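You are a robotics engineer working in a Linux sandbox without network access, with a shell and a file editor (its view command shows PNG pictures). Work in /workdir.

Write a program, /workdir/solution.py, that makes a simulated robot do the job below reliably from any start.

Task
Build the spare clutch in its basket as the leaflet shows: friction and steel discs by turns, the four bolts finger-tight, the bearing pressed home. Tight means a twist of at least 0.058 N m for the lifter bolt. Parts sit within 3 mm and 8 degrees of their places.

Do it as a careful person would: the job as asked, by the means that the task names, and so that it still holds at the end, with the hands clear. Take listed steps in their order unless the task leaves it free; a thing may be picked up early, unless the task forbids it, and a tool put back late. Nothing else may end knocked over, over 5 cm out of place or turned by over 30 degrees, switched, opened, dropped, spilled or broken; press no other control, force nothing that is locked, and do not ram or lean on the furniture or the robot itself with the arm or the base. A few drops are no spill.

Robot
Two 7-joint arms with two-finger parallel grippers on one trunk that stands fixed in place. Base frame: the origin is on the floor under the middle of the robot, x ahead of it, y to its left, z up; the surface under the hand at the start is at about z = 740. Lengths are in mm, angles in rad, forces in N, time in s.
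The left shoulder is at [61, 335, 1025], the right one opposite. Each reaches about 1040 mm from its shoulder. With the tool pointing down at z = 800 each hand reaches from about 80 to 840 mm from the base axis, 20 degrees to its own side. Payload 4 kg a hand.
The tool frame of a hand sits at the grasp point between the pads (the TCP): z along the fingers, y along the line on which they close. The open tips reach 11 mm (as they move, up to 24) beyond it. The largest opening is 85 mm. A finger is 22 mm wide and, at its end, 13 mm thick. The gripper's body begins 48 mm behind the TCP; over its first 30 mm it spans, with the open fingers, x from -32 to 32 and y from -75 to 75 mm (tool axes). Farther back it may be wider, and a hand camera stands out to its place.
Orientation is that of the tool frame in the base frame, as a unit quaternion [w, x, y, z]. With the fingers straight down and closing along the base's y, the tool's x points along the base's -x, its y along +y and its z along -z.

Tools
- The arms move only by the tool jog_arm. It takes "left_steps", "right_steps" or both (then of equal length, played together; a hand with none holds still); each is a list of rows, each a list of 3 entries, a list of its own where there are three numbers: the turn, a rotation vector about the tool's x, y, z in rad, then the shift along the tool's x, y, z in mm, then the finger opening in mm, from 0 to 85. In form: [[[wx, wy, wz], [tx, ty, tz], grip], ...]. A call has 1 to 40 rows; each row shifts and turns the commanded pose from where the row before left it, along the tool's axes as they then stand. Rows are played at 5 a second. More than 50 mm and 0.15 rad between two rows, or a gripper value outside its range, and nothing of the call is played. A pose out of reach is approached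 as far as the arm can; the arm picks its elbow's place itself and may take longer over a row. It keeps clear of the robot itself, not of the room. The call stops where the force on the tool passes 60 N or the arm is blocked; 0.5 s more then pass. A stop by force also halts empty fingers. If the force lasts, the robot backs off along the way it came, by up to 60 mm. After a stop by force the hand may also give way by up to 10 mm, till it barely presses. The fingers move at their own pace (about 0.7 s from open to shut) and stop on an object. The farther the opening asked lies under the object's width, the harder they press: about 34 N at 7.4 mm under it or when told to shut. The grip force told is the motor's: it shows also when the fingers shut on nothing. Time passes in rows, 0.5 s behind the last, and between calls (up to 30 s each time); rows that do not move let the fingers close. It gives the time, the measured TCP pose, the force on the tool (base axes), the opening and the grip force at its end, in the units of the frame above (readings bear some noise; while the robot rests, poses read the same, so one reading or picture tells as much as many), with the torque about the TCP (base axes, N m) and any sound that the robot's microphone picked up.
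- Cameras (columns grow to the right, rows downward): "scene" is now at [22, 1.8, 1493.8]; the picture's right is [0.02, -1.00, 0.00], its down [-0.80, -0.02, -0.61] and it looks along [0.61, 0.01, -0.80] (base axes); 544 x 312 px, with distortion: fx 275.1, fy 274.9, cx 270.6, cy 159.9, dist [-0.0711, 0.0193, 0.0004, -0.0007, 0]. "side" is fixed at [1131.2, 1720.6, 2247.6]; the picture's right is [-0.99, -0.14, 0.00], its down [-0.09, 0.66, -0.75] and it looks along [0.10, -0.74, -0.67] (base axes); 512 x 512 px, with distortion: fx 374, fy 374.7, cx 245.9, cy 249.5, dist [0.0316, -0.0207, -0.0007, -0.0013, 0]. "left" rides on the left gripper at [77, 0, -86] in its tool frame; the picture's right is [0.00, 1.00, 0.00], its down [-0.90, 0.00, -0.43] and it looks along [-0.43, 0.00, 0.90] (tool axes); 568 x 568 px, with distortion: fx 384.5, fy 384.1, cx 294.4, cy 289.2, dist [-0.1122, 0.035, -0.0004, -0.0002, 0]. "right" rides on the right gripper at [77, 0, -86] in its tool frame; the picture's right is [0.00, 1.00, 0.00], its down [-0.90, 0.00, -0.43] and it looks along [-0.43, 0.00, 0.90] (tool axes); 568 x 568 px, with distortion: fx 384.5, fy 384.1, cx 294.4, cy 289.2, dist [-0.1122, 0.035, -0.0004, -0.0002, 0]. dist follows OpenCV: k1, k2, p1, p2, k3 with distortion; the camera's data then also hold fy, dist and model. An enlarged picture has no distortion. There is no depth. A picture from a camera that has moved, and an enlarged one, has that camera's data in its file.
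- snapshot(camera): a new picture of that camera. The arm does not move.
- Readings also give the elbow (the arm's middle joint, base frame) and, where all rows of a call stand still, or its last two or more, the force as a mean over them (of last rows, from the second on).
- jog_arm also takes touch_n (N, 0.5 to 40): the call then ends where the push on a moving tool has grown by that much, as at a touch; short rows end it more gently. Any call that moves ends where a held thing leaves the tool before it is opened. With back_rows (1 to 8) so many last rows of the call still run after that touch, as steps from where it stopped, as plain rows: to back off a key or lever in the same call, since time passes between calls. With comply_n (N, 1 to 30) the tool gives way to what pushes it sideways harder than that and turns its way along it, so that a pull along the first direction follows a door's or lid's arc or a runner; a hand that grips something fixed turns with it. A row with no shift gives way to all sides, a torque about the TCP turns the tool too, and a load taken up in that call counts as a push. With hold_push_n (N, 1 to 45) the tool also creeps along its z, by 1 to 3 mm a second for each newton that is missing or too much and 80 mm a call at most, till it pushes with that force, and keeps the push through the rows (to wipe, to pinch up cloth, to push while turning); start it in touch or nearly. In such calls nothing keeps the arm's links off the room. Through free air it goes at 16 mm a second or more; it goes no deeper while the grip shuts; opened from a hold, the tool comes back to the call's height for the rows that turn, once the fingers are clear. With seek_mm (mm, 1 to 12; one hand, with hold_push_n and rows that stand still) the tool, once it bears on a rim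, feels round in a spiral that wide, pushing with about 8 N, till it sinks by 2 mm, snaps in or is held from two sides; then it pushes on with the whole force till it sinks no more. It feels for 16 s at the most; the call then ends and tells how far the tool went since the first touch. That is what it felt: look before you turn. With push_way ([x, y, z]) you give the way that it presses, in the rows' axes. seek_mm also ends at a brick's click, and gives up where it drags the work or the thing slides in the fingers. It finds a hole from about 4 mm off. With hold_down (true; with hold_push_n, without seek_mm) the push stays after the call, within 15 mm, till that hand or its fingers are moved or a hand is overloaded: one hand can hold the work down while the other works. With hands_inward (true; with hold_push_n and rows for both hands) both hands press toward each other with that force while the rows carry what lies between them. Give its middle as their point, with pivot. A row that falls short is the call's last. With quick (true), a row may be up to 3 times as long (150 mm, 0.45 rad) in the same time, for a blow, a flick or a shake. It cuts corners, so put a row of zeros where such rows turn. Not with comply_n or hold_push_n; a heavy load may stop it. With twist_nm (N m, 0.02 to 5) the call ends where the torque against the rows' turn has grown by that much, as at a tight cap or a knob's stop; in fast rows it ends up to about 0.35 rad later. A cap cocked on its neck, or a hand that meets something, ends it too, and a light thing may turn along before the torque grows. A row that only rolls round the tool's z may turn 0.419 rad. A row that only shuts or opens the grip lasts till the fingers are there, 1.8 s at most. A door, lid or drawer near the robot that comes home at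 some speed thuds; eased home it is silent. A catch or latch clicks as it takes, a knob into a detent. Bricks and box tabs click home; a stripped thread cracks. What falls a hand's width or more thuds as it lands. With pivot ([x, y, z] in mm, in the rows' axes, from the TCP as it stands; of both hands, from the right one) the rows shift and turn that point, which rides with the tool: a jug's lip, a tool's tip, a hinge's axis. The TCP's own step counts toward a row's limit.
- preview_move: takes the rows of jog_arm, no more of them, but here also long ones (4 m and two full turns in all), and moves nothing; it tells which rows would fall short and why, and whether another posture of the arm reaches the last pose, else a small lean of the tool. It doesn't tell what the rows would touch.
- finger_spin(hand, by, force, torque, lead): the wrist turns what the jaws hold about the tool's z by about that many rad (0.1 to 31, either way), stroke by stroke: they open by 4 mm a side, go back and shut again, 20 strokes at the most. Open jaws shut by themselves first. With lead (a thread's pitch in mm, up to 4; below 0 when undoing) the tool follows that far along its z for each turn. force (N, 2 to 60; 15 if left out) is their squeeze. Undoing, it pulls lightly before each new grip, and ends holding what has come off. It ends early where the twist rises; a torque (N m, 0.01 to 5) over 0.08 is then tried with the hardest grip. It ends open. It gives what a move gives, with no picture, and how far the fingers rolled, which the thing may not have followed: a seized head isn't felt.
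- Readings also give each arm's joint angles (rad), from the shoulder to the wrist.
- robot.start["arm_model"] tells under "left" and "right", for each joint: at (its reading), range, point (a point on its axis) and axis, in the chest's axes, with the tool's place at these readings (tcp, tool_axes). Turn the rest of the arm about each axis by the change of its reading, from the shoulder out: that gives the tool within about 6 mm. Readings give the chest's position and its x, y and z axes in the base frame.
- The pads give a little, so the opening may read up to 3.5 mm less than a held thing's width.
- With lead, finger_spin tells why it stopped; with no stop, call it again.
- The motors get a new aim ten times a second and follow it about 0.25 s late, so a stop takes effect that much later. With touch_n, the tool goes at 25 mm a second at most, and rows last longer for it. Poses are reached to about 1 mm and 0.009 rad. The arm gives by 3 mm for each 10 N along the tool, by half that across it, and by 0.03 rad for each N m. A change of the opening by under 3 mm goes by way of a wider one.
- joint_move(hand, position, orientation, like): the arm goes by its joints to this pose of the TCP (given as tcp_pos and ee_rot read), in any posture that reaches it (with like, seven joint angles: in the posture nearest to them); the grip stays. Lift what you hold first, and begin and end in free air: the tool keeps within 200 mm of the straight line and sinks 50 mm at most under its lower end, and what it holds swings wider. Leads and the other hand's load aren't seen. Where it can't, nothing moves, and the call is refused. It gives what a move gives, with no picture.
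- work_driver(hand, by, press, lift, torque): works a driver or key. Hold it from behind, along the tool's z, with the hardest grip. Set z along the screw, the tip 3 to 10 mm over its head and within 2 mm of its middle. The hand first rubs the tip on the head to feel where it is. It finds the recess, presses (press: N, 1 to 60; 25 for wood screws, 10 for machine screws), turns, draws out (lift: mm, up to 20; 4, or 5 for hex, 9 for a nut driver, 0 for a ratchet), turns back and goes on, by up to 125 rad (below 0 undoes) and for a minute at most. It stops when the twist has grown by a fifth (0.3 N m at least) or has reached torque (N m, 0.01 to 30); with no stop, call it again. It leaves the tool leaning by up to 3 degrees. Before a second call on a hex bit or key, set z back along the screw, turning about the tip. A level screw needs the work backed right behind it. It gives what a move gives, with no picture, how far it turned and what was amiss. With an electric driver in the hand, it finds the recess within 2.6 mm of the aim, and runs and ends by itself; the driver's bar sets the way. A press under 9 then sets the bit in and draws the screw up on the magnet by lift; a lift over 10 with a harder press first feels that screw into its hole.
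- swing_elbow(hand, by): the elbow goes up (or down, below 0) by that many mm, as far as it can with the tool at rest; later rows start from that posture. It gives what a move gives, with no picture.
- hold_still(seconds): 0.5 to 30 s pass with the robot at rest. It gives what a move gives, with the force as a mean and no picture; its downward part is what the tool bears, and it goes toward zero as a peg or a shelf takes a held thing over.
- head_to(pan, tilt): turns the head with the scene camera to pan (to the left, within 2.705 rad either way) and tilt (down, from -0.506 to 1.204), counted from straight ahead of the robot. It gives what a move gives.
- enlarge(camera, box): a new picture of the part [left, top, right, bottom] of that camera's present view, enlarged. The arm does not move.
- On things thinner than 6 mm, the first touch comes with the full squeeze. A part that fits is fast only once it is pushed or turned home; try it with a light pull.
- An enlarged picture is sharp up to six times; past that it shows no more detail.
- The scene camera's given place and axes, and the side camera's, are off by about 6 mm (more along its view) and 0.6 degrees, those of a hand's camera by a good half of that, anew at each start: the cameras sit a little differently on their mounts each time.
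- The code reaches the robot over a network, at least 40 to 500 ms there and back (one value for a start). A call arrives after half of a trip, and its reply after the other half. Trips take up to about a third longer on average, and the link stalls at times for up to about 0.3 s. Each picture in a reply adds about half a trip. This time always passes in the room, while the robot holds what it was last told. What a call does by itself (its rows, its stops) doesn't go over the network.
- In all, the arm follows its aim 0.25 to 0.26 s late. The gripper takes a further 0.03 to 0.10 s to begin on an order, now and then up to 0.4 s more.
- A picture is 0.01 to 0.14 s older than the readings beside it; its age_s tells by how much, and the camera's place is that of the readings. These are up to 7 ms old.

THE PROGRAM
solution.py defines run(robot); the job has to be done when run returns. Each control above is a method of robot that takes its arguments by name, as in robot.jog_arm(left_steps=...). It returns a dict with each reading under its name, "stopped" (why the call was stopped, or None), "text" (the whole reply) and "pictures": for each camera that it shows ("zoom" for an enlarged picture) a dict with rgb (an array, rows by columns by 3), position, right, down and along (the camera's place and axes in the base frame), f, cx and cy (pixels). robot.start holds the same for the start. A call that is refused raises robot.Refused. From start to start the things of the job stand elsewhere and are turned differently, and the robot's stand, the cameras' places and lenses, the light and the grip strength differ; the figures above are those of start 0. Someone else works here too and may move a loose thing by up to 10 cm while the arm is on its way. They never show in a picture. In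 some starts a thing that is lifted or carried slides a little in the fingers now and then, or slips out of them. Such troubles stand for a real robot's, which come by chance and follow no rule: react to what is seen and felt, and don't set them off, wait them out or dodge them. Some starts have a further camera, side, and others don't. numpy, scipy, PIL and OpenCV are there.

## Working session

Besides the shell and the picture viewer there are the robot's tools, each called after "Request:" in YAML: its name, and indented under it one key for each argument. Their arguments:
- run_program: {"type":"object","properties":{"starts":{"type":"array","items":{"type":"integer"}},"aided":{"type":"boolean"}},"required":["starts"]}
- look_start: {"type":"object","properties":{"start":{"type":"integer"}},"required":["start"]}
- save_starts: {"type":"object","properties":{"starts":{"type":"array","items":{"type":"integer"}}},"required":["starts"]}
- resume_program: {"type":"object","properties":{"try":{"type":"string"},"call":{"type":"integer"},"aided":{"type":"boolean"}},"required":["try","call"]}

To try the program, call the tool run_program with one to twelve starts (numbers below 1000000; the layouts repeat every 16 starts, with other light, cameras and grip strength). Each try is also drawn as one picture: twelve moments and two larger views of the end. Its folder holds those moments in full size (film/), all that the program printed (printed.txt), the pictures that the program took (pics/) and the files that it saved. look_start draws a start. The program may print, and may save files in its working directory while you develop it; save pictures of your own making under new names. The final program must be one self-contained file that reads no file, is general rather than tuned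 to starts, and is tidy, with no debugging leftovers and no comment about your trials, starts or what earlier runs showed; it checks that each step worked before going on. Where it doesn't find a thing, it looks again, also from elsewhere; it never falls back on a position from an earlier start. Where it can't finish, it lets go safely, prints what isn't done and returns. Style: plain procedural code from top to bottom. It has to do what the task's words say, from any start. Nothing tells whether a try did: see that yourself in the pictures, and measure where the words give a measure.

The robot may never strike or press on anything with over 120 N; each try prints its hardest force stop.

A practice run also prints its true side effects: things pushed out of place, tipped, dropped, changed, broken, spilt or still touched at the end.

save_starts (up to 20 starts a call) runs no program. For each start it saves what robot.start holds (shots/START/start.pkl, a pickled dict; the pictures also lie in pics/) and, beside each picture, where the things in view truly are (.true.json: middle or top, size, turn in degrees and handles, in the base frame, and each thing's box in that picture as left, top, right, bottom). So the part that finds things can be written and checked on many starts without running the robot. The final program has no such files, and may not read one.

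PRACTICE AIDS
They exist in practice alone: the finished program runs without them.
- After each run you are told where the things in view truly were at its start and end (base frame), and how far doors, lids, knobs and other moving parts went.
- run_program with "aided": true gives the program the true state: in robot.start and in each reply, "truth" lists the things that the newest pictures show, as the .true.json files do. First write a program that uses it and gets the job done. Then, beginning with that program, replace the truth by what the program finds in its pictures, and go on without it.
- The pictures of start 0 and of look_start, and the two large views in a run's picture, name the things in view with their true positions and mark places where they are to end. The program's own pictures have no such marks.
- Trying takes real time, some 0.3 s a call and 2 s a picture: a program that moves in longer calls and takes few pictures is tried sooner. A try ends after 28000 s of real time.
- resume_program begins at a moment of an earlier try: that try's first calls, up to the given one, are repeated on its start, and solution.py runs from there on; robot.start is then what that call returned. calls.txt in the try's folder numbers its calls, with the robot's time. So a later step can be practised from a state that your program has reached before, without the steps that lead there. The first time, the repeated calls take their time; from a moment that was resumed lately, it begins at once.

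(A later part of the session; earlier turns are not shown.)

```bash
cd /workdir; cat src/10_head.py src/20_shapes.py src/25_parts.py
```

```text
"""Builds the spare clutch in its basket, in the order that the leaflet shows.

Lengths are in mm and poses are 4 x 4 matrices.  A part's own frame has its
origin in the middle of its underside and z along its axis; the bench frame is
the basket's, with its origin on the table top.
"""
import cv2
import numpy as np
from scipy.optimize import least_squares
from scipy.spatial.transform import Rotation

HANDS = ('left', 'right')
state = {}


class Trouble(Exception):
    """A step did not work out."""


class OutOfReach(Trouble):
    """No grip suits a part as it lies."""


# ---------------------------------------------------------------- poses

def shift(x=0.0, y=0.0, z=0.0):
    pose = np.eye(4)
    pose[:3, 3] = x, y, z
    return pose


def screw(move):
    """The pose for a shift followed by a rotation vector, six numbers in all."""
    pose = shift(*move[:3])
    pose[:3, :3] = cv2.Rodrigues(np.array(move[3:6], float))[0]
    return pose


def turn(axis, degrees):
    return screw(np.radians(degrees) * np.eye(6)[3 + 'xyz'.index(axis)])


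def inverse(pose):
    return np.linalg.inv(pose)


def moved(pose, points):
    return np.asarray(points, float) @ pose[:3, :3].T + pose[:3, 3]


def placed(pose, position):
    """The pose with its origin put at the position."""
    return shift(*(position - pose[:3, 3])) @ pose


def about(pose, move):
    """The pose shifted and turned along the base axes, about its own origin."""
    return placed(screw(move) @ pose, pose[:3, 3] + move[:3])


def rotation_vector(pose):
    return Rotation.from_matrix(pose[..., :3, :3]).as_rotvec()


def lean(pose):
    """Degrees between the pose's z and the vertical."""
    return np.degrees(np.arccos(np.clip(pose[2, 2], -1, 1)))


def heading(pose):
    return np.degrees(np.arctan2(pose[1, 0] - pose[0, 1], pose[0, 0] + pose[1, 1]))


def wrapped(degrees, period):
    return (degrees + period / 2) % period - period / 2


def apart(a, b):
    """Level distance between the origins of two poses."""
    return np.hypot(*(a[:2, 3] - b[:2, 3]))


DOWN = turn('y', 180)


# ---------------------------------------------------------------- shapes

CELL = 0.2


def circle(radius, x=0.0, y=0.0, corners=72, first=0.0):
    angles = np.radians(first + np.arange(corners) * 360 / corners)
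    return np.c_[x + radius * np.cos(angles), y + radius * np.sin(angles)]


def repeated(outline, times):
    """The closed outline that this piece makes when it is repeated round the axis."""
    piece = np.c_[outline, np.zeros(len(outline))]
    return np.vstack([moved(turn('z', 360 * k / times), piece)[:, :2] for k in range(times)])


def toothed(inner, outer, width, teeth):
    """A circle with square teeth (or slots, where outer is the smaller radius)."""
    root = np.arcsin(width / 2 / inner)
    angles = np.linspace(root, 2 * np.pi / teeth - root, 7)
    tip = np.sqrt(outer ** 2 - width ** 2 / 4)
    return repeated(np.vstack([[[tip, -width / 2], [tip, width / 2]],
                               inner * np.c_[np.cos(angles), np.sin(angles)]]), teeth)


def cells(shape, points):
    index = np.rint((points[..., :2] + shape['radius'] + 2) / CELL).astype(int)
    index = np.clip(index, 0, len(shape['top']) - 1)
    return index[..., 1], index[..., 0]


def shape_of(*layers, dull=()):
    """Height maps and edges of a part, given as (outline, bottom, top) painted one over another.

    The layers whose numbers are in dull hide what is behind them but show no edges to rely on.
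    """
    radius = max(np.hypot(*outline.T).max() for outline, _, _ in layers)
    size = int((2 * radius + 4) / CELL) + 1
    shape = dict(radius=radius, height=max(top for _, _, top in layers), walls=[],
                 bottom=np.full((size, size), 999, np.float32), top=np.full((size, size), -999, np.float32))
    for outline, bottom, top in layers:
        corners = [np.rint((outline + radius + 2) / CELL * 16).astype(np.int32)]
        cv2.fillPoly(shape['bottom'], corners, bottom if top > bottom else 999, shift=4)
        cv2.fillPoly(shape['top'], corners, top if top > bottom else -999, shift=4)
    shape['spacing'] = np.clip(radius / 25, 0.5, 2.0)
    rims = []
    for outline in [layer[0] for number, layer in enumerate(layers) if number not in dull]:
        sides = np.roll(outline, -1, 0) - outline
        run = np.r_[0, np.cumsum(np.hypot(*sides.T))]
        at = np.arange(0.5, int(run[-1] / shape['spacing'])) * run[-1] / int(run[-1] / shape['spacing'])
        side = np.searchsorted(run, at) - 1
        along = sides[side] / np.hypot(*sides[side].T)[:, None]
        points = outline[side] + along * (at - run[side])[:, None]
        outward = 0.35 * np.c_[along[:, 1], -along[:, 0]]
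        for face, sign in (('top', 1), ('bottom', -1)):
            inside, outside = (sign * shape[face][cells(shape, points + way * outward)] for way in (-1, 1))
            proud, sunk = np.maximum(inside, outside), np.minimum(inside, outside)
            for level, shows in ((proud, proud - sunk > 0.05), (sunk, (proud - sunk > 2.5) & (sunk > -999))):
                rims.append(np.c_[points, sign * level, along, 0 * level][shows])
        inside, outside = cells(shape, points - outward), cells(shape, points + outward)
        low, high = np.median(shape['bottom'][inside]), np.median(shape['top'][inside])
        around_low, around_high = np.median(shape['bottom'][outside]), np.median(shape['top'][outside])
        for start, end in {(max(low, around_high), high), (low, min(high, around_low))}:
            if end - start > 4:
                shape['walls'].append((outline, np.arange(start + 1, end - 0.5, shape['spacing'])))
    shape['rims'] = np.vstack(rims)
    shape['top'] = cv2.erode(shape['top'], np.ones((3, 3)))
    shape['bottom'] = cv2.dilate(shape['bottom'], np.ones((3, 3)))
    return shape


def edges_seen(shape, eye):
    """Points and directions of the edges that show from the eye, all in the part's frame."""
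    edges = [shape['rims']]
    for outline, levels in shape['walls']:
        side, sight = np.roll(outline, -1, 0) - outline, eye[:2] - outline
        facing = side[:, 0] * sight[:, 1] > side[:, 1] * sight[:, 0]
        for x, y in outline[facing != np.roll(facing, 1)]:
            edges.append([[x, y, z, 0, 0, 1] for z in levels])
    edges = np.vstack(edges)
    sight = eye - edges[:, :3]
    sight /= np.linalg.norm(sight, axis=1, keepdims=True)
    depth = np.where(sight[:, 2] > 0, shape['height'] - edges[:, 2], edges[:, 2])
    length = np.clip(depth / (np.abs(sight[:, 2]) + 1e-6), 1, 2 * shape['radius'] + shape['height'])
    probes = edges[:, None, :3] + sight[:, None] * np.linspace(0.7, length, 22).T[..., None]
    cell = cells(shape, probes)
    covered = (probes[..., 2] < shape['top'][cell] - 0.1) & (probes[..., 2] > shape['bottom'][cell] + 0.1)
    edges = edges[~covered.any(1) & (np.abs((sight * edges[:, 3:]).sum(1)) < 0.97)]
    return edges[:, :3], edges[:, 3:]


# ---------------------------------------------------------------- the parts

def ring(radii, levels, corners=36):
    return np.vstack([np.c_[circle(radius, corners=corners), np.full(corners, level)]
                      for radius in radii for level in levels])


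def resting(middle, period, step, *ways):
    """Poses of a part at rest, for ways given as (height of its middle, lean, degrees between headings)."""
    return [shift(z=height) @ turn('z', toward) @ turn('y', slope) @ turn('z', yaw) @ shift(z=-middle)
            for height, slope, between in ways for toward in range(0, 360, between) for yaw in range(0, period, step)]


def tip_reach(opening):
    """How far the fingertips stand out beyond the TCP."""
    return np.sqrt(57 ** 2 - (opening / 2 - 6) ** 2) - 33


def grips(widths, tips, tilts, slides=(0,), rises=(0,), yaws=(0,), climb=0, cost=0):
    """Ways to hold a part, with the openings (holding, taking, letting go) in widths.

    The fingertips' middle is at one of the poses in tips, turned by a yaw about the part's axis or raised a
    little; the hand is tilted about the line on which it closes, which makes the tips climb, and slid along the pads.
    """
    width, opening, release = widths
    return [dict(width=width, opening=opening, release=release,
                 cost=cost + 0.25 * abs(tilt) + 0.8 * abs(slide) + 0.3 * abs(yaw) + 2 * rise ** 2,
                 tool=turn('z', yaw) @ tip @ shift(z=rise + climb * np.tan(np.radians(abs(tilt))))
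                 @ DOWN @ turn('y', tilt) @ shift(slide, 0, -tip_reach(width)))
            for tip in tips for tilt in either_way(*tilts) for slide in either_way(*slides)
            for yaw in either_way(*yaws) for rise in rises]


def either_way(*amounts):
    return sorted({*amounts, *(-amount for amount in amounts)}, key=abs)


def at_posts(radius, bottom, top):
    return [(circle(radius, x, y, 24), bottom, top) for x, y in POSTS]


POSTS = circle(27, corners=4, first=45)
TILTS, SLIDES = (0, 12, 24, 36, 48), (0, 3.5, 7)
RED, ORANGE, SEAL, GOLD, BLUE = (1, -0.27), (1, -0.02), (1, -0.17), (1, 0.34), (-1, 0.0)
LEAFLET = shift(243) @ turn('y', 29)
FOOT = np.array([[70, -75], [70, 75], [-70, 75], [-70, -75]])
LOBE = np.vstack([[[21, 0]], circle(9.45, *POSTS[0], corners=24, first=-22.5)[:10]])
CENTRE_LAYERS = (circle(52), 11, 13.7), (circle(39.1), 0, 4), (circle(13.2), 0, 24), (circle(8.6), 0, 0)
ON_RACK = (13, 0, 360), (1, 0, 360), (8, 9, 45)

# What is known of each part:
#   shape, tint, paint   its edges, its colour and the points that show the colour
#   glimpse, lies        the score that is worth a closer look, and the poses in which it may lie
#   tubes                (x, y, inner, outer, bottom, top) that fill it, as an obstacle
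#   period, grips        the degrees after which it looks the same, and the ways to hold it
#   entry, drop          the height over the bench at which it enters, and how far over its seat it may be let go
#   play, lean           how far beside its seat and how slanted it may end
BASKET = dict(
    shape=shape_of((FOOT, 0, 6), (circle(66), 0, 30), (circle(60), 0, 60), (circle(52), 0, 38),
                   (circle(8.25), 0, 57.5), (circle(6.7), 0, 59.5),
                   *[(circle(5.7, x, y, 6, 30), 0, 10.7) for x in (-59, 59) for y in (-64, 64)], dull=(1, 2, 3)),
    tint=RED, paint=np.array([[x, y, 6] for x in range(-66, 67, 6) for y in range(-72, 73, 6) if np.hypot(x, y) > 72]),
    tubes=[(0, 0, 0, 67, 0, 38), (0, 0, 54, 59, 0, 60), (0, 0, 0, 8.3, 0, 60)])
PLATE = dict(
    name='four-post plate',
    shape=shape_of((circle(52), 0, 5), (circle(8.6), 0, 0), *at_posts(5.5, 0, 40), *at_posts(3, 0, 25)),
    tint=None, paint=ring([48], [5]), glimpse=0.3, lies=resting(20, 90, 6, (20, 0, 360)),
    tubes=[(0, 0, 0, 52, 0, 5)] + [(x, y, 0, 5.5, 0, 40) for x, y in POSTS],
    period=90, grips=grips((65, 78, 72), [shift(z=22) @ turn('z', 45)], TILTS[:4]),
    entry=60, drop=0, play=2.4, lean=2.5)
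FRICTION = dict(
    name='friction disc', shape=shape_of((toothed(53, 58, 11, 8), 0, 3), (circle(43.1), 0, 0)),
    tint=ORANGE, paint=ring([46, 50], [3]), glimpse=0.8, lies=resting(1.5, 45, 9, *ON_RACK),
    tubes=[(0, 0, 43, 58, 0, 3)], period=45,
    grips=grips((15, 24, 21), [shift(0, y, -4) for y in (-50, 50)], (0, 8, 16, 24), rises=(0, 2, 4.2),
                yaws=(0, 4, 8, 12), climb=-4),
    entry=60, drop=26, play=2.4, lean=2.5)
STEEL = dict(
    name='steel disc', shape=shape_of((circle(53), 0, 1.6), (circle(42.5), 0, 0)),
    tint=None, paint=ring([48], [1.6]), glimpse=0.3, lies=resting(0.8, 15, 15, *ON_RACK),
    tubes=[(0, 0, 42.5, 53, 0, 1.6)], period=15,
    grips=grips((10.7, 21, 17), [shift(0, y, -3) for y in (-47.5, 47.5)], (0, 6, 12, 18), rises=(0, 1.6, 3.2),
                yaws=(0, 5), climb=-4),
    entry=60, drop=22, play=2.4, lean=2.5)
CENTRE = dict(
    name='clutch centre', shape=shape_of(*CENTRE_LAYERS, *at_posts(6.25, 0, 0)),
    tint=None, paint=ring([46], [14]), glimpse=0.3, lies=resting(12, 90, 6, (12, 0, 360)),
    tubes=[(0, 0, 0, 52, 0, 4), (0, 0, 39, 52, 0, 14), (0, 0, 0, 13.2, 0, 24)],
    period=90, grips=grips((26.5, 42, 34), [shift(z=10)], TILTS[:4], SLIDES, climb=5),
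    entry=78, drop=3, play=2.4, lean=2.5)
CORE = dict(shape=shape_of(*CENTRE_LAYERS, *at_posts(5.5, 0, 34), *at_posts(3, 0, 19)), tubes=[])
SPRING = dict(
    name='spring', shape=shape_of((circle(8.85, corners=36), 0, 32), (circle(6.4, corners=36), 0, 0)),
    tint=BLUE, paint=ring([7.5], [4, 12, 20, 28], 12), glimpse=0.8,
    lies=resting(16, 15, 15, (16, 0, 360), (9, 90, 15)), tubes=[(0, 0, 0, 9, 0, 32)],
    period=15, grips=grips((17.5, 32, 24), [shift(z=22)], TILTS, SLIDES, (0, 2.5)),
    entry=78, drop=14, play=2.4, lean=7)
LIFTER = dict(
    name='lifter plate',
    shape=shape_of((repeated(LOBE, 4), 5, 9), (circle(14.9), 0, 3), (circle(10), 0, 0), *at_posts(3.45, 0, 0)),
    tint=GOLD, paint=np.vstack([ring([18], [9], 16), ring([33], [9], 8)[1::2]]), glimpse=0.8,
    lies=resting(4.5, 90, 6, (4.5, 0, 360)),
    tubes=[(0, 0, 0, 18, 0, 9)] + [(k * x, k * y, 0, r, 5, 9) for x, y in POSTS for k, r in ((1, 9.5), (0.6, 13))],
    period=90, grips=grips((51.3, 66, 60), [shift(z=2.5)], (0, 6, 12))
    + grips((72, 84, 80), [shift(z=3.5) @ turn('z', 45)], TILTS, SLIDES, climb=3, cost=6),
    entry=80, drop=1, play=1.4, lean=3.5)
BOLT = dict(
    name='bolt', shape=shape_of((circle(6.4, corners=36), 11.6, 13.1), (circle(5.65, corners=6), 11.6, 21.3),
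                                (circle(2.95, corners=24), 0, 21.3)),
    tint='dark', paint=ring([3.5], [13, 16, 19], 8), glimpse=0.6,
    lies=resting(13, 60, 15, (13, 0, 360), (19, 0, 360)) + resting(13, 60, 30, (12, 25, 45), (6.4, 97, 15)),
    tubes=[(0, 0, 0, 6.4, 0, 13.1), (0, 0, 0, 5.7, 0, 21.3)],
    period=60, grips=grips((10, 24, 18), [shift(z=13.8)], TILTS, SLIDES, (0, 2.5), climb=3.5),
    entry=84, drop=2, play=2.4, lean=12)
BEARING = dict(
    name='bearing', shape=shape_of((circle(13.8), 0, 8), (circle(11.5), 0, 7.7), (circle(8.2), 0, 8), (circle(6), 0, 0)),
    tint=SEAL, paint=ring([9.8], [8], 24), glimpse=0.8, lies=resting(4, 15, 15, (4, 0, 360)),
    tubes=[(0, 0, 0, 14, 0, 8)], period=15, grips=grips((27, 42, 34), [shift(z=2.5)], TILTS, SLIDES, climb=3),
    entry=84, drop=2, play=2.4, lean=25)
PARTS = CENTRE, PLATE, FRICTION, STEEL, LIFTER, SPRING, BEARING, BOLT
```

```bash
cd /workdir; cat src/30_vision.py src/40_arm.py
```

```text
# ---------------------------------------------------------------- pictures

def view_of(picture, hand=None):
    """A picture without distortion, with its camera's pose as the robot tells it."""
    rgb = picture['rgb']
    lens = np.array([[picture['f'], 0, picture['cx']], [0, picture.get('fy', picture['f']), picture['cy']], [0, 0, 1]])
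    if 'dist' in picture:
        rgb = cv2.undistort(rgb, lens, np.array(picture['dist']))
    camera = shift(*picture['position'])
    camera[:3, :3] = Rotation.from_matrix(np.c_[picture['right'], picture['down'], picture['along']]).as_matrix()
    image = cv2.GaussianBlur(rgb.astype(np.float32), (0, 0), 0.9) + 25
    return dict(image=image, lens=lens, told=camera, hand=hand, clear=np.ones(rgb.shape[:2], np.float32))


def camera_of(view):
    return view['told'] @ state['mount'].get(view['hand'], np.eye(4))


def pixels(view, points):
    """Where points of the camera's frame lie in the picture."""
    spots = points @ view['lens'].T
    return spots[..., :2] / np.maximum(spots[..., 2:], 1)


def sample(image, spots):
    spots = np.atleast_3d(spots).astype(np.float32)
    return cv2.remap(image, spots[..., 0], spots[..., 1], cv2.INTER_LINEAR, borderMode=cv2.BORDER_CONSTANT)


def outline_in(view, shape, in_camera):
    """The part's edges that this view shows: points, pixels, unit normals and pixels per mm."""
    points, along = edges_seen(shape, inverse(in_camera)[:3, 3])
    spots = pixels(view, moved(in_camera, points))
    along = pixels(view, moved(in_camera, points + 0.1 * along)) - spots
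    normals = np.c_[-along[:, 1], along[:, 0]] / (np.hypot(*along.T)[:, None] + 1e-9)
    shown = sample(view['clear'], spots[None])[0] > 0.99
    return points[shown], spots[shown], normals[shown], view['lens'][0, 0] / max(in_camera[2, 3], 50)


def nearest_edges(view, spots, normals, reach):
    """Pixels from each spot to the likeliest edge along its normal, and how distinct that edge is."""
    steps = np.linspace(-1.5 * reach, 1.5 * reach, 2 * int(max(6, 1.5 * reach)) + 1)
    line = spots[:, None] + normals[:, None] * steps[:, None]
    across, sideways = normals[:, None], np.c_[normals[:, 1], -normals[:, 0]][:, None]
    slope = sum(sample(view['image'], line + k * sideways + across) - sample(view['image'], line + k * sideways - across)
                for k in (-2, 0, 2)) / 3
    drift = sample(view['image'], line + sideways) - sample(view['image'], line - sideways)
    gain = (sample(view['clear'], line) > 0.99) / (sample(view['image'], line).mean((1, 2))[:, None] + 1)
    strength = gain * np.linalg.norm(slope, axis=2)
    clean = np.maximum(strength - gain * np.linalg.norm(drift, axis=2), 0)
    before, middle, after = strength[:, :-2], strength[:, 1:-1], strength[:, 2:]
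    merit = np.sqrt(clean[:, 1:-1]) * np.exp(-0.7 * (steps[1:-1] / reach) ** 2) * ((middle > before) & (middle >= after))
    rows, best = np.arange(len(spots)), merit.argmax(1)
    before, middle, after = before[rows, best], middle[rows, best], after[rows, best]
    miss = steps[best + 1] + (steps[1] - steps[0]) * 0.5 * (after - before) / np.maximum(2 * middle - before - after, 1e-6)
    clean = clean[rows, best + 1] * (merit[rows, best] > 0)
    return miss, clean ** 2 / (clean ** 2 + 0.04 ** 2)


def fit_edges(shape, views, in_camera, spread, reaches, start=0):
    """Adjusts the unknowns of in_camera(unknowns, view) until the part's edges lie on those of the views.

    Returns them and, for each view, the share of the edges that it bears out.  Blur makes a part look a
    little larger or smaller than it is, so its apparent size is one more unknown.
    """
    def pose_in(view, unknowns):
        pose = in_camera(unknowns[:-1] * spread, view)
        return placed(pose, pose[:3, 3] * (1 + unknowns[-1] * 0.15 / shape['radius']))

    unknowns, count = np.r_[start / spread, 0], len(spread) + 1
    for reach in reaches:
        rows = []
        for view in views:
            points, spots, normals, scale = outline_in(view, shape, pose_in(view, unknowns))
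            if len(points) < 12:
                return unknowns[:-1] * spread, np.zeros(len(views))
            miss, weight = nearest_edges(view, spots, normals, max(reach * scale, 2.0))
            slopes = [((pixels(view, moved(pose_in(view, unknowns + nudge), points)) - spots) * normals).sum(1)
                      for nudge in 1e-3 * np.eye(count)]
            rows.append(np.c_[np.transpose(slopes) * 1e3 / scale, miss / scale, weight,
                              np.full(len(miss), max(reach / 2.5, 0.8 / scale))])
        slopes, (miss, weight, tolerance) = np.vstack(rows)[:, :count], np.vstack(rows)[:, count:].T
        step = np.zeros(count)
        for widen in (2, 1, 1, 1):
            trust = weight / (1 + ((miss - slopes @ step) / (widen * tolerance)) ** 2) ** 2 / (8 * tolerance ** 2)
            step = np.linalg.solve(slopes.T * trust @ slopes + np.eye(count), slopes.T * trust @ miss - unknowns)
        unknowns += step
    support = [row[:, -2] * np.exp(-0.25 * ((row[:, -3] - row[:, :count] @ step) / row[:, -1]) ** 2) for row in rows]
    return unknowns[:-1] * spread, np.array([share.mean() for share in support])


def tinted(image, tint, pitch):
    """How much each pixel looks like the tint: a hue, given as (warm or cold, greenness), or a small 'dark' spot."""
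    warmth = image[..., 0] - image[..., 2]
    if tint == 'dark':
        light, half = image.max(2), int(14 / pitch)
        ends = np.rint(circle(half, half, half, 12)).astype(int).tolist()
        lines = [cv2.line(np.zeros((2 * half + 1,) * 2, np.uint8), a, b, 1) for a, b in zip(ends, ends[6:])]
        shade = np.min([cv2.morphologyEx(light, cv2.MORPH_BLACKHAT, line, borderType=cv2.BORDER_REPLICATE) for line in lines], 0)
        return np.clip((shade - 0.05) / 0.25, 0, 1) * np.exp(-(warmth / 0.4) ** 4)
    greenness = image[..., 1] - (image[..., 0] + image[..., 2]) / 2
    return np.clip((tint[0] * warmth - 0.2) / 0.2, 0, 1) * np.exp(-((greenness - tint[0] * tint[1] * warmth) / 0.09) ** 2)


def plan_of(view, corner, size, pitch, tint):
    """The view laid on a level square from this corner: two layers of edge directions and one of the tint."""
    to_camera = inverse(camera_of(view))
    lay = view['lens'] @ np.c_[to_camera[:3, :2] * pitch, moved(to_camera, corner)]
    shrink = pitch * view['lens'][0, 0] / max((lay @ [size / 2, size / 2, 1])[2], 50)
    image = cv2.GaussianBlur(view['image'], (0, 0), 0.45 * shrink) if shrink > 1.5 else view['image']
    image, clear = (cv2.warpPerspective(layer, lay, (size, size), flags=cv2.INTER_LINEAR | cv2.WARP_INVERSE_MAP)
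                    for layer in (np.log(image), view['clear']))
    clear = (cv2.erode(clear, np.ones((3, 3))) > 0.99).astype(np.float32)
    gx, gy = cv2.Scharr(image, -1, 1, 0) / 16, cv2.Scharr(image, -1, 0, 1) / 16
    energy = (gx * gx + gy * gy).sum(2) + 0.15 ** 2
    colour = tinted(image, tint, pitch) if tint else 0 * clear
    layers = np.dstack([(gx * gx - gy * gy).sum(2) / energy, 2 * (gx * gy).sum(2) / energy, colour])
    return cv2.GaussianBlur(layers * clear[..., None], (0, 0), 0.7)


def on_level(view, points, centre):
    """Where the camera sees the points on the level plane through the centre, counted from there."""
    eye = camera_of(view)[:3, 3]
    return (eye + (points - eye) * (centre[2] - eye[2]) / (points[:, 2:] - eye[2]) - centre)[:, :2]


def sweep(part, views, poses, reach, pitch):
    """Slides the part level from each of the poses, by up to reach, over the views.

    Returns a square of scores for each pose, and the shift that belongs to each of its rows and columns.
    """
    shape = part['shape']
    centre = np.mean([moved(pose, [0, 0, 0.6 * shape['height']]) for pose in poses], 0)
    steps, margin = int(reach / pitch), int((shape['radius'] + 0.8 * shape['height'] + 6) / pitch)
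    scores = np.zeros((len(poses), 2 * steps + 1, 2 * steps + 1), np.float32)
    for view in views:
        plan = plan_of(view, centre - pitch * (steps + margin) * np.array([1, 1, 0]), 2 * (steps + margin) + 1,
                       pitch, part['tint'])
        for score, pose in zip(scores, poses):
            points, along = edges_seen(shape, (inverse(pose) @ camera_of(view))[:3, 3])
            spots, ahead, paint = (on_level(view, moved(pose, marks), centre) / pitch + margin
                                   for marks in (points, points + 0.1 * along, part['paint']))
            way = 2 * np.arctan2(*(ahead - spots).T[::-1])
            marks = [(spots, -np.cos(way)), (spots, -np.sin(way)), (paint, 1.0)]
            stencil = np.zeros((2 * margin + 1, 2 * margin + 1, 3), np.float32)
            for layer, (spots, weight) in enumerate(marks):
                column, row = np.clip(np.rint(spots).astype(int), 0, 2 * margin).T
                np.add.at(stencil, (row, column, layer), weight / len(spots))
            score += cv2.matchTemplate(plan, stencil, cv2.TM_CCORR) / len(views)
    return scores, (np.arange(2 * steps + 1) - steps) * pitch


def best_matches(part, views, poses, reach, pitch):
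    """Each of the poses slid to where it matches best, with its score, the best first."""
    scores, offsets = sweep(part, views, poses, reach, pitch)
    matches = []
    for score, pose in zip(scores, poses):
        row, column = np.unravel_index(score.argmax(), score.shape)
        matches.append((score.max(), shift(offsets[column], offsets[row]) @ pose))
    return sorted(matches, key=lambda match: -match[0])


# ---------------------------------------------------------------- the arms

DETOURS = (0, 0, 25), (0, 0, 60), (-70, 0, 30), (-70, 70, 60), (-70, -70, 60), (-150, 0, 60), (-130, 100, 110)


def call(control, **arguments):
    reply = getattr(state['robot'], control)(**arguments)
    state['now'].update(reply)
    return reply


def tool_pose(hand):
    pose = shift(*state['now'][hand + '_tcp_pos'] + state['bias'][hand])
    pose[:3, :3] = Rotation.from_quat(np.roll(state['now'][hand + '_ee_rot'], -1)).as_matrix()
    return pose


def opening_of(hand):
    return float(np.clip(state['now'][hand + '_grip_width'], 0, 85))


def angles_of(hand):
    return np.array(state['now'][hand + '_joint angles'])


def arm_at(hand, angles):
    """Tool poses, joint places and joint axes for rows of joint angles."""
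    model = state['model'][hand]
    pose = np.tile(state['chest'], (len(angles), 1, 1))
    places, axes = [], []
    for axis, point, at, angle in zip(model['axis'], model['point'], model['at'], angles.T):
        axis = np.array(axis) / np.linalg.norm(axis)
        places.append(pose[:, :3, :3] @ point + pose[:, :3, 3])
        axes.append(pose[:, :3, :3] @ axis)
        joint = np.tile(np.eye(4), (len(angles), 1, 1))
        joint[:, :3, :3] = Rotation.from_rotvec(np.outer(angle - at, axis)).as_matrix()
        joint[:, :3, 3] = point - joint[:, :3, :3] @ point
        pose = pose @ joint
    tool = shift(*model['tcp'])
    tool[:3, :3] = Rotation.from_matrix(np.transpose(model['tool_axes'])).as_matrix()
    return pose @ tool, np.stack(places, 1), np.stack(axes, 1)


def postures(hand, goals):
    """Joint angles, elbow straight up, for each tool pose, and whether they reach it with some room to spare."""
    goals = np.reshape(goals, (-1, 4, 4))
    _, places, axes = arm_at(hand, np.zeros((1, 7)))
    outward = goals[:, :3, 3] - 310 * goals[:, :3, 2] - places[0, 0]
    angles = np.tile([0, 0.7, 0, 1.3, 0, 1.1, 0], (len(goals), 1))
    angles[:, 0] = np.sign(axes[0, 0, 2]) * np.arctan2(outward[:, 1], outward[:, 0])
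    tools, _, axes = arm_at(hand, angles)
    offset = np.linalg.inv(tools) @ goals
    angles[:, 6] = np.sign(axes[0, 6] @ tools[0, :3, 2]) * np.arctan2(offset[:, 1, 0] - offset[:, 0, 1],
                                                                     offset[:, 0, 0] + offset[:, 1, 1])
    for _ in range(18):
        tools, places, axes = arm_at(hand, angles)
        error = np.c_[goals[:, :3, 3] - tools[:, :3, 3], 300 * rotation_vector(goals @ np.linalg.inv(tools))]
        slopes = np.dstack([np.cross(axes, tools[:, None, :3, 3] - places), 300 * axes])
        slopes[:, 2] = 0
        step = np.linalg.solve(slopes @ slopes.transpose(0, 2, 1) + 100 * np.eye(7), slopes @ error[..., None])[..., 0]
        angles += step / np.maximum(1, np.abs(step).max(1, keepdims=True) / 0.4)
    angles = np.radians(wrapped(np.degrees(angles), 360))
    limits = np.array(state['model'][hand]['range']) + [0.1, -0.1]
    limits[3, 0] = 0.45
    return angles, (np.linalg.norm(error, axis=1) < 1) & ((angles > limits[:, 0]) & (angles < limits[:, 1])).all(1)


def hand_balls(opening):
    """Balls (x, y, z, radius in the tool frame) that fill the hand; the big ones include a margin."""
    half, tip = opening / 2, tip_reach(opening)
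    balls = [(x, side * (half + y), tip - z, 2) for side in (-1, 1) for x in (-9, -3, 3, 9) for y in (2, 6.5, 11)
             for z in (2, 12, 24)]
    balls += [(0, side * y, z, radius) for side in (-1, 1)
              for y, z, radius in ((half + 12, tip - 48, 20), (48, -52, 26), (45, -82, 28))]
    balls += [(85, 0, -95, 30), (-45, 0, -100, 28), (-45, 0, -122, 28), (0, 0, -85, 42)]
    return np.array(balls + [(0, 0, z, 54) for z in (-135, -190, -250, -310)])


def block(pose, x, y, top):
    """An obstacle: a box over these ranges of the pose's x and y, from its z = 0 up to top."""
    return inverse(pose @ shift(np.mean(x), np.mean(y))), np.array([np.ptp(x), np.ptp(y)]) / 2, 0, 0, top


def tube(pose, inner, outer, top):
    """An obstacle: a tube round the pose's z."""
    return inverse(pose), np.zeros(2), inner, outer, top


def clearances(tools, balls, obstacles):
    """For each tool pose, the gap between the balls that ride with it and each obstacle."""
    centres = balls[:, :3] @ tools[:, :3, :3].transpose(0, 2, 1) + tools[:, None, :3, 3]
    gaps = []
    for into, half, inner, outer, top in obstacles:
        points = moved(into, centres)
        beyond = np.abs(points[..., :2]) - half
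        flat = np.linalg.norm(np.maximum(beyond, 0), axis=2) + np.minimum(beyond.max(2), 0)
        across = np.maximum(flat - outer, inner - flat if inner else -np.inf)
        along = np.maximum(points[..., 2] - top, -points[..., 2])
        gap = np.hypot(np.maximum(across, 0), np.maximum(along, 0)) + np.minimum(np.maximum(across, along), 0)
        gaps.append((gap - balls[:, 3]).min(1))
    return np.transpose(gaps)


def surroundings():
    """The wall beside the bench, the partition behind it and the leaflet that leans there."""
    bench = state['bench']
    return [block(bench, (-900, 900), (-900, -585), 1500), block(bench, (450, 900), (-900, 900), 700),
            block(bench @ LEAFLET, (0, 150), (-215, 215), 305)]


def obstacles(but=None):
    """All that a hand must not touch: the surroundings, the bench with its racks and bolt block, and the parts."""
    bench = state['bench']
    fixed = [block(lifted(bench, -100), (-900, 900), (-900, 900), 100), block(bench, (-70, 70), (-75, 75), 11),
             block(bench, (-77, 77), (-402, -368), 16.5)]
    for x, y, half in ((-20, 250, 130), (150, 175, 204)):
        for side in (-1, 1):
            fixed += [block(bench @ shift(x + side * 31, y), (-4, 4), (-half, half), 12),
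                      block(bench @ shift(x, y + side * (half - 4)), (-35, 35), (-4, 4), 12)]
    return surroundings() + fixed + [tube(thing['pose'] @ shift(x, y, bottom), inner, outer, top - bottom)
                                     for thing in state['things'] + state['built'] if thing is not but
                                     for x, y, inner, outer, bottom, top in thing['part']['tubes']]


def airspace():
    """What a hand keeps out of on its way: the surroundings, the layer of loose parts and the clutch."""
    bench = state['bench']
    top = max(thing['pose'][2, 3] + thing['part']['shape']['height'] for thing in state['built']) - bench[2, 3]
    return surroundings() + [block(lifted(bench, -100), (-900, 900), (-900, 900), 142),
                             tube(bench, 0, 66, 60), tube(bench, 0, 38, top)]


def lifted(pose, height):
    return shift(z=height) @ pose


def jog(hand, goal=None, opening=None, pace=30, **guards):
    """Moves the tool on a straight line, by pace in a row, or works the fingers.  Returns why it was stopped, if so."""
    start = state['aim'][hand]
    goal = start if goal is None else goal
    if opening is not None:
        state['grip'][hand] = float(opening)
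    way, turning = goal[:3, 3] - start[:3, 3], rotation_vector(inverse(start) @ goal)
    count = int(np.clip(np.ceil(max(np.linalg.norm(way) / pace, np.linalg.norm(turning) / 0.06)), 1, 40))
    frames = [(start @ screw([0, 0, 0, *turning * k / count]))[:3, :3] for k in range(count)]
    rows = [[(turning / count).tolist(), (way / count @ frame).tolist(), state['grip'][hand]] for frame in frames]
    stopped = call('jog_arm', **{hand + '_steps': rows}, **guards)['stopped']
    astray = np.linalg.norm(tool_pose(hand)[:3, 3] - goal[:3, 3]) > 5
    state['aim'][hand] = tool_pose(hand) if stopped or astray else goal
    return stopped


def bear_down(hand, force, rows, **options):
    """Lets the tool creep straight down until it pushes with this force, for so many rows."""
    still = [[0, 0, 0], [0, 0, 0], state['grip'][hand]]
    call('jog_arm', **{hand + '_steps': [still] * rows}, hold_push_n=force,
         push_way=(-tool_pose(hand)[2, :3]).tolist(), **options)
    state['aim'][hand] = tool_pose(hand)


def swing(hand, goal, angles):
    """Moves the tool to the goal by the joints, which end near these angles.  Tells whether the arm knew a way."""
    quaternion = np.roll(Rotation.from_matrix(goal[:3, :3]).as_quat(), 1)
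    try:
        stopped = call('joint_move', hand=hand, position=(goal[:3, 3] - state['bias'][hand]).tolist(),
                       orientation=quaternion.tolist(), like=angles.tolist())['stopped']
    except state['robot'].Refused:
        return False
    state['aim'][hand] = tool_pose(hand) if stopped else goal
    if stopped:
        raise Trouble(f'the {hand} arm was stopped on its way ({stopped})')
    return True


def settle(hand, goal):
    """Brings the tool through free air to a goal near by."""
    if not swing(hand, goal, angles_of(hand)):
        jog(hand, goal, pace=4, touch_n=8)


def rise(hand, height):
    stopped = jog(hand, lifted(state['aim'][hand], height), pace=10)
    if stopped:
        raise Trouble(f'the {hand} hand was stopped as it rose ({stopped})')


def load_balls(hand):
    """The hand's balls, with rings of them round what it holds."""
    balls = hand_balls(opening_of(hand))
    if hand in state['held']:
        rim = moved(state['held'][hand]['in hand'], hull_of(state['held'][hand]['part']))
        balls = np.vstack([balls, np.c_[rim, np.full(len(rim), 3)]])
    return balls


def hull_of(part, margin=0):
    return ring([part['shape']['radius'] + margin], [0, part['shape']['height']], 12)


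def route_gap(hand, stops, balls):
    """The least gap to the airspace's bounds on the way through these postures."""
    path = np.vstack([np.linspace(start, end, 16) for start, end in zip(stops, stops[1:])])
    tools, places, _ = arm_at(hand, path)
    elbows = np.array([shift(*place) for place in places[:, 3]])
    return min(clearances(tools, balls, airspace()).min(),
               clearances(elbows, np.array([[0, 0, 0, 60]]), airspace()).min())


def above_all(pose, balls):
    """The pose raised, if need be, until the balls clear the loose parts and the clutch."""
    tools = np.array([lifted(pose, height) for height in range(0, 160, 4)])
    return tools[np.argmax(clearances(tools, balls, airspace()[len(surroundings()):]).min(1) > 10)]


def travel(hand, goal):
    """Takes the tool up out of the parts, and across by a clear route to the goal, or to just above it."""
    if state['active'] != hand:
        park(state['active'])
        state['active'] = hand
    balls = load_balls(hand)
    start, end = above_all(state['aim'][hand], balls), above_all(goal, balls)
    if not np.allclose(start, state['aim'][hand]):
        rise(hand, start[2, 3] - state['aim'][hand][2, 3])
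    middle = placed(start, (start[:3, 3] + end[:3, 3]) / 2), placed(end, (start[:3, 3] + end[:3, 3]) / 2)
    poses = [end] + [shift(*away) @ pose for pose in (start, *middle, end) for away in DETOURS]
    lengths = np.r_[0, np.tile(np.linalg.norm(DETOURS, axis=1), 4)]
    angles, reached = postures(hand, poses)
    if not reached[0]:
        raise Trouble(f'the {hand} arm does not reach')
    vias = np.flatnonzero(reached)[1:]
    routes = [[0]] + [[via, 0] for via in vias]
    routes += [[one, other, 0] for one in vias for other in vias if one <= len(poses) // 2 < other]
    wanted = min(5, clearances(np.array([start, end]), balls, airspace()).min() - 2)
    for route in sorted(routes, key=lambda route: lengths[route].sum() + 30 * len(route)):
        if route_gap(hand, [angles_of(hand), *angles[route]], balls) > wanted:
            if all(swing(hand, poses[stop], angles[stop]) for stop in route):
                return
    raise Trouble(f'there is no clear way for the {hand} arm')


def park(hand):
    """Takes the hand back beside its own shoulder, well above the bench."""
    side = 1 if hand == 'left' else -1
    state['active'] = hand
    spots = [shift(330, 20 + side * y, state['bench'][2, 3] + 230) @ turn('z', yaw) @ DOWN
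             for y in (350, 320) for yaw in range(0, 360, 30)]
    travel(hand, spots[np.argmin(efforts(hand, spots, load_balls(hand), airspace()))])


def efforts(hand, goals, balls, around, headroom=0):
    """What each tool pose costs in joint travel, stretch and nearness to what is around; inf where it cannot be had.

    With headroom, the arm has to reach that far above the pose as well.
    """
    goals = np.array(goals)
    gaps = clearances(goals, balls, around)
    free, costs = gaps.min(1) > -1.2, np.full(len(goals), np.inf)
    if free.any():
        angles, reached = postures(hand, goals[free])
        if headroom and reached.any():
            reached &= postures(hand, lifted(goals[free], headroom))[1]
        cost = 3 * np.abs(angles - angles_of(hand)).max(1) + 20 * np.maximum(0.7 - angles[:, 3], 0)
        nearness = 2 * np.maximum(2 - gaps[free], 0) ** 2 + 0.5 * np.maximum(5 - gaps[free], 0)
        costs[free] = np.where(reached, cost + nearness.max(1) + 0.1 * nearness.sum(1), np.inf)
    return costs
```

```bash
cd /workdir; cat src/50_look.py src/55_find.py
```

```text
# ---------------------------------------------------------------- looking

TABLE = 740
EYE = shift(77, 0, -86) @ turn('y', -25.46) @ turn('z', 90)
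ROUND_TOUR = (260, 12), (260, 35), (340, 12), (260, 35), (240, 25), (195, 25), (300, 25), (280, 35), (210, 15)


def picture_of(hand, point, radius):
    """An enlarged view of a ball from the hand's camera, with the fingers masked out."""
    tool, whole = tool_pose(hand), state['whole'][hand]
    x, y, depth = moved(inverse(tool @ EYE @ state['mount'].get(hand, np.eye(4))), point)
    squeeze = 1 + whole['dist'][0] * min((x * x + y * y) / depth ** 2, 1)
    size = np.array(whole['rgb'].shape[1::-1])
    half = np.clip(radius * whole['f'] / depth, size[0] / 12, size.min() / 2)
    middle = np.clip(np.array([x, y]) / depth * squeeze * whole['f'] + [whole['cx'], whole['cy']], half, size - half)
    reply = call('enlarge', camera=hand, box=[int(edge) for edge in (*(middle - half), *(middle + half))])
    view = view_of(reply['pictures']['zoom'], hand)
    view.update(told=shift(*state['bias'][hand]) @ view['told'], tool=tool_pose(hand), opening=opening_of(hand))
    mask_fingers(view)
    return view


def box(pose, xs, ys, zs):
    return moved(pose, [(x, y, z) for x in xs for y in ys for z in zs])


def hide(view, corners):
    """Masks the solid with these corners out of the view."""
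    corners = moved(inverse(camera_of(view)), corners)
    points = np.linspace(corners[:, None], corners[None], 12).reshape(-1, 3)
    spots = np.rint(pixels(view, points[points[:, 2] > 20])).astype(np.int32)
    if len(spots):
        cv2.fillConvexPoly(view['clear'], cv2.convexHull(spots), 0)


def mask_fingers(view):
    half, tip, grow = view['opening'] / 2, tip_reach(view['opening']), 0.8 if view['hand'] in state['mount'] else 8
    for side in (-1, 1):
        for wide, inner, outer, low, high in ((11, 0, 7.5, 0, -38), (11, 5, 13.5, -6, -38), (20, -2, 45, -38, -80)):
            hide(view, box(view['tool'], (-wide - grow, wide + grow),
                           (side * (half + inner - grow), side * (half + outer + grow)), (tip + low + grow, tip + high)))


def viewpoint(point, distance, yaw, tilt):
    """The tool pose that has the point at this distance in the part of its picture that the fingers leave free."""
    tool = turn('z', yaw) @ DOWN @ turn('y', tilt)
    return placed(tool, point - moved(tool @ EYE @ turn('x', 13), [0, 0, distance]))


def look(hand, point, radius, distance, unlike=(), slant=12):
    """Takes the hand's camera to where it sees the point at about this slant, and not as the views in unlike do."""
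    poses = [viewpoint(point, distance, yaw, tilt) for yaw in range(0, 360, 15) for tilt in range(-40, 51, 10)]
    sights = np.array([(pose @ EYE)[:3, 3] - point for pose in poses]) / distance
    cost = efforts(hand, poses, hand_balls(opening_of(hand)) + [0, 0, 0, 12], airspace())
    cost += 0.4 * np.abs(np.degrees(np.arccos(sights[:, 2])) - slant) + [0.1 * (180 - lean(pose)) for pose in poses]
    for view in unlike:
        sight = camera_of(view)[:3, 3] - point
        cost += 30 * np.exp(-((sights - sight / np.linalg.norm(sight)) ** 2).sum(1) / 0.3 ** 2)
        cost += [6 * pose[:3, 0] @ view['tool'][:3, 0] for pose in poses]
    for best in np.argsort(cost)[:min(4, np.isfinite(cost).sum())]:
        try:
            travel(hand, poses[best])
            return picture_of(hand, point, radius)
        except Trouble as trouble:
            print(f'Looking from elsewhere: {trouble}.')
    raise Trouble(f'the {hand} camera cannot be brought there')


def locate_basket():
    """Finds the basket roughly in the first pictures or, failing that, in more from the head."""
    pictures, matches = state['whole'], []
    for pan, tilt in ((0, 0.75), (0.4, 0.95), (-0.4, 0.95), (0, 1.15), (0, 0.92)):
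        for view in map(view_of, pictures.values()):
            matches += [best_matches(BASKET, [view], [shift(x, y, TABLE) @ turn('z', yaw) for yaw in (-12, 0, 12)], 75, 3)[0]
                        for x in range(300, 800, 140) for y in range(-280, 281, 140)]
        score, pose = max(matches, key=lambda match: match[0])
        if score > 1:
            break
        call('head_to', pan=pan, tilt=tilt)
        pictures = call('snapshot', camera='scene')['pictures']
    if score < 0.75:
        raise Trouble('the basket is not to be seen')
    state.update(bench=pose, built=[dict(part=BASKET, pose=pose)], last=pose[:3, 3])
    return state['built'][0]


def solve_mount(hand, views):
    """Finds how the hand's camera sits on its mount, and where the basket is, from views of it from all sides."""
    guess, spread = state['bench'], np.array([5, 5, 7, 0.01, 0.01, 0.01, 20, 20, 10, 0.1])
    starts = [guess @ shift(z=z) @ turn('z', yaw) for z in (-12, -6, 0, 6, 12) for yaw in range(-8, 9, 4)]
    seen = [inverse(view['told']) @ best_matches(BASKET, [view], starts, 35, 1.5)[0][1] for view in views]
    marks = ring([90], [6], 4)

    def bench_at(unknowns):
        return guess @ screw([*unknowns[6:9], 0, 0, unknowns[9]])

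    def in_camera(unknowns, view):
        return inverse(view['told'] @ screw(unknowns)) @ bench_at(unknowns)

    def misses(unknowns):
        return np.r_[unknowns, np.ravel([pixels(view, moved(in_camera(unknowns * spread, view), marks))
                                         - pixels(view, moved(pose, marks)) for view, pose in zip(views, seen)]) / 4]

    rough = spread * least_squares(misses, np.zeros(10), loss='soft_l1').x
    unknowns, support = fit_edges(BASKET['shape'], views, in_camera, spread, (4, 4, 3, 2, 1.5, 1, 0.7, 0.5, 0.5), rough)
    return screw(unknowns), bench_at(unknowns), np.sort(support)[1]


def calibrate(hand):
    """Looks at the basket from several sides to learn how the hand's camera sits.

    The first hand to do so fixes the bench frame; the other one's readings are brought into line with it.
    """
    views = []
    for distance, slant in ROUND_TOUR:
        views.append(look(hand, moved(state['bench'], [0, 0, 15]), 115, distance, views, slant))
        if len(views) >= 6:
            mount, bench, support = solve_mount(hand, views[-6:])
            if support > 0.42:
                break
    else:
        raise Trouble(f'the {hand} camera does not make out the basket')
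    if state['mount']:
        state['bias'][hand] = state['bench'][:3, 3] - bench[:3, 3]
        state['aim'][hand] = shift(*state['bias'][hand]) @ state['aim'][hand]
        bench = state['bench'] @ turn('z', heading(inverse(state['bench']) @ bench) / 2)
    state['bench'] = state['built'][0]['pose'] = bench
    state['mount'][hand] = mount


# ---------------------------------------------------------------- finding parts

FREE = 5, 5, 4, 0.12, 0.12, 0.2
UPRIGHT = 5, 5, 0.5, 0.003, 0.003, 0.2
REGIONS = {'left': ((-125, 245), (-40, 470)), 'right': ((-125, 400), (-560, -40))}


def middle_of(part, pose):
    return moved(pose, [0, 0, part['shape']['height'] / 2])


def refine(part, pose, views, spread, first=2.5):
    """The pose adjusted, within about this spread, to the edges in the views, and how well they bear it out.

    The last view decides where the part is: one taken from another posture of the arm may be a little off.
    """
    pivot = shift(z=part['shape']['height'] / 2)

    def adjusted(move):
        return about(pose @ pivot, move[:6]) @ inverse(pivot)

    def in_camera(move, view):
        return shift(*move[6:] * (view is not views[-1])) @ inverse(camera_of(view)) @ adjusted(move)

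    spread = np.r_[spread, [0.4, 0.4][:2 * len(views) - 2]]
    move, support = fit_edges(part['shape'], views, in_camera, spread, np.geomspace(first, 0.35, 7))
    return adjusted(move), support.min()


def likeness(part, pose, view):
    """How much of the part's tint shows where it should."""
    if part['tint'] is None:
        return 1.0
    middle, margin = middle_of(part, pose), int(part['shape']['radius']) + 35
    plan = plan_of(view, middle - [margin, margin, 0], 2 * margin + 1, 1, part['tint'])
    return sample(plan, on_level(view, moved(pose, part['paint']), middle)[None] + margin)[..., 2].mean()


def best_turn(part, pose, views, spread, count=5):
    """The best fit from this pose and from some turns of it about the part's axis."""
    count = count if part['period'] > 15 else 1
    turns = [turn('z', wrapped(k * part['period'] / count, part['period'])) for k in range(count)]
    return max((refine(part, pose @ yaw, views, spread) for yaw in turns), key=lambda fit: fit[1])


def closer(part, views, spot, reach, tries):
    """The pose in which the part lies within reach of this spot, and how well the views bear it out."""
    def fitted(pose, count=1):
        pose, support = best_turn(part, pose, views, UPRIGHT if lean(pose) < 1 else FREE, count)
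        return pose, support - 0.05 * (lean(pose) > 1)

    pitch = np.clip(part['shape']['radius'] / 30, 0.6, 1.5)
    poses = [pose for _, pose in best_matches(part, views, [spot @ lie for lie in part['lies']], reach, pitch)]
    level = {round(pose[2, 3]): pose for pose in poses[::-1] if lean(pose) < 1}
    slanted = [pose for pose in poses[:2 * tries] if lean(pose) > 1]
    best = max(map(fitted, [*level.values(), *slanted]), key=lambda fit: fit[1])
    return fitted(best[0], 5) if tries > 1 else best


def crowded(thing, others):
    """Whether the thing is off the table, or where the basket or one of the others is."""
    middle = middle_of(thing['part'], thing['pose'])
    x, y, _ = moved(inverse(state['bench']), middle)
    if not (-130 < x < 445 and -565 < y < 480) or np.hypot(x, y) < 70 or np.hypot(abs(x) - 59, abs(y) - 64) < 9:
        return True
    return any(np.hypot(*(middle - middle_of(other['part'], other['pose']))[:2]) < other['part']['tubes'][0][3] + 4
               for other in others)


def notice(view, point, reach):
    """Brings the list of loose things up to date with what the view shows within reach of the point."""
    hide(view, box(state['bench'] @ LEAFLET, (0, 5), (-215, 215), (0, 305)))
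    table, rest = shift(*point[:2], state['bench'][2, 3]), dict(view, clear=view['clear'].copy())
    things = []
    for part in PARTS:
        for spot in glimpses(part, rest, table, reach):
            if not crowded(dict(part=part, pose=spot), things):
                pose, support = closer(part, [rest], spot, 14, 1)
                merit = support + 0.3 * likeness(part, pose, rest)
                thing = dict(part=part, pose=pose, view=view, level=table[2, 3], merit=merit)
                if support > 0.5 and merit > (0.72 if part['tint'] else 0.85) and not crowded(thing, things):
                    things.append(thing)
        for thing in state['things']:
            if thing['part'] is part and not crowded(thing, things) and not in_sight(thing, view, point, reach):
                things.append(thing)
        for thing in things:
            if thing['part'] is part and not part['tubes'][0][2]:
                hide(rest, moved(thing['pose'], ring([part['tubes'][0][3] + 1], [0, part['tubes'][0][5]], 12)))
    state['things'] = things


def glimpses(part, view, table, reach):
    """Spots on the table where the view shows something like the part, the likeliest first."""
    pitch = np.clip(part['shape']['radius'] / 12, 1.5, 2.5)
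    few = part['lies'][::len(part['lies']) // 6 + 1]
    scores, offsets = sweep(part, [view], [table @ lie for lie in few], reach, pitch)
    scores, across = scores.max(0), 2 * int(part['shape']['radius'] / pitch) + 1
    peaks = (scores == cv2.dilate(scores, np.ones((across, across)))) & (scores > part['glimpse'])
    best = np.argwhere(peaks)[np.argsort(-scores[peaks])][:8]
    return [shift(offsets[column], offsets[row]) @ table for row, column in best]


def in_sight(thing, view, point, reach):
    rim = moved(inverse(camera_of(view)) @ thing['pose'], hull_of(thing['part'], 4))
    clear = sample(view['clear'], pixels(view, rim)[None])
    return clear.min() > 0.99 and np.abs(thing['pose'][:2, 3] - point[:2]).max() < reach - 15


def hand_for(point):
    """The hand on the point's side of the basket; near the middle, the one that is at work."""
    side = moved(inverse(state['bench']), point)[1]
    return state['active'] if abs(side) < 100 else HANDS[int(side < 0)]


def survey(point, distance, slant=12):
    """Looks at the table round the point and notes what lies there.  Returns the view, if one could be had."""
    try:
        view = look(hand_for(point), point, 0.41 * distance, distance, slant=slant)
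    except Trouble as trouble:
        print(f'A place was not seen: {trouble}.')
        return None
    notice(view, point, distance / 2)
    return view


def tiles(hand, pitch):
    """Points about this far apart all over the hand's side of the table, but for what is behind the leaflet."""
    xs, ys = (np.linspace(low, high, 2 * round((high - low) / pitch) + 1)[1::2] for low, high in REGIONS[hand])
    return [moved(state['bench'], [x, y, 10]) for y in ys for x in xs if x < 245 or y < -150]


def find(part, tried):
    """A loose part of this kind, seen just now; the places in tried have led to nothing before.

    Looks where one was seen last, then round that place, then all over the table, more closely each time.
    """
    def failures(thing):
        return sum(apart(thing['pose'], pose) < 10 for pose in tried)

    def known():
        things = [thing for thing in state['things'] if thing['part'] is part and failures(thing) < 3]
        return sorted(things, key=lambda thing: (failures(thing),
                                                 apart(thing['pose'], state['bench']) - 500 * thing['merit']))

    hands = sorted(HANDS, key=lambda hand: hand != state['active'])
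    searches = [(distance, slant, tiles(hand, pitch))
                for distance, slant, pitch in ((380, 12, 230), (290, 28, 170), (230, 20, 130)) for hand in hands]
    last = state['last']
    for _ in range(80):
        if known():
            thing = known()[0]
            forget(thing)
            last = middle_of(part, thing['pose'])
            view = survey(last, 215 + 3 * part['shape']['radius'])
            if not any(thing['view'] is view for thing in known()):
                searches.insert(0, (380, 20, [last]))
        elif searches:
            distance, slant, points = searches[0]
            view = survey(points.pop(np.argmin(np.linalg.norm(np.array(points) - last, axis=1))), distance, slant)
            searches = searches[not points:]
        else:
            break
        seen = [thing for thing in known() if thing['view'] is view]
        if seen:
            return min(seen, key=lambda thing: (failures(thing), np.linalg.norm(thing['pose'][:3, 3] - last)))
    raise Trouble(f'no {part["name"]} is to be seen')


def forget(thing):
    state['things'] = [other for other in state['things'] if other is not thing]
```

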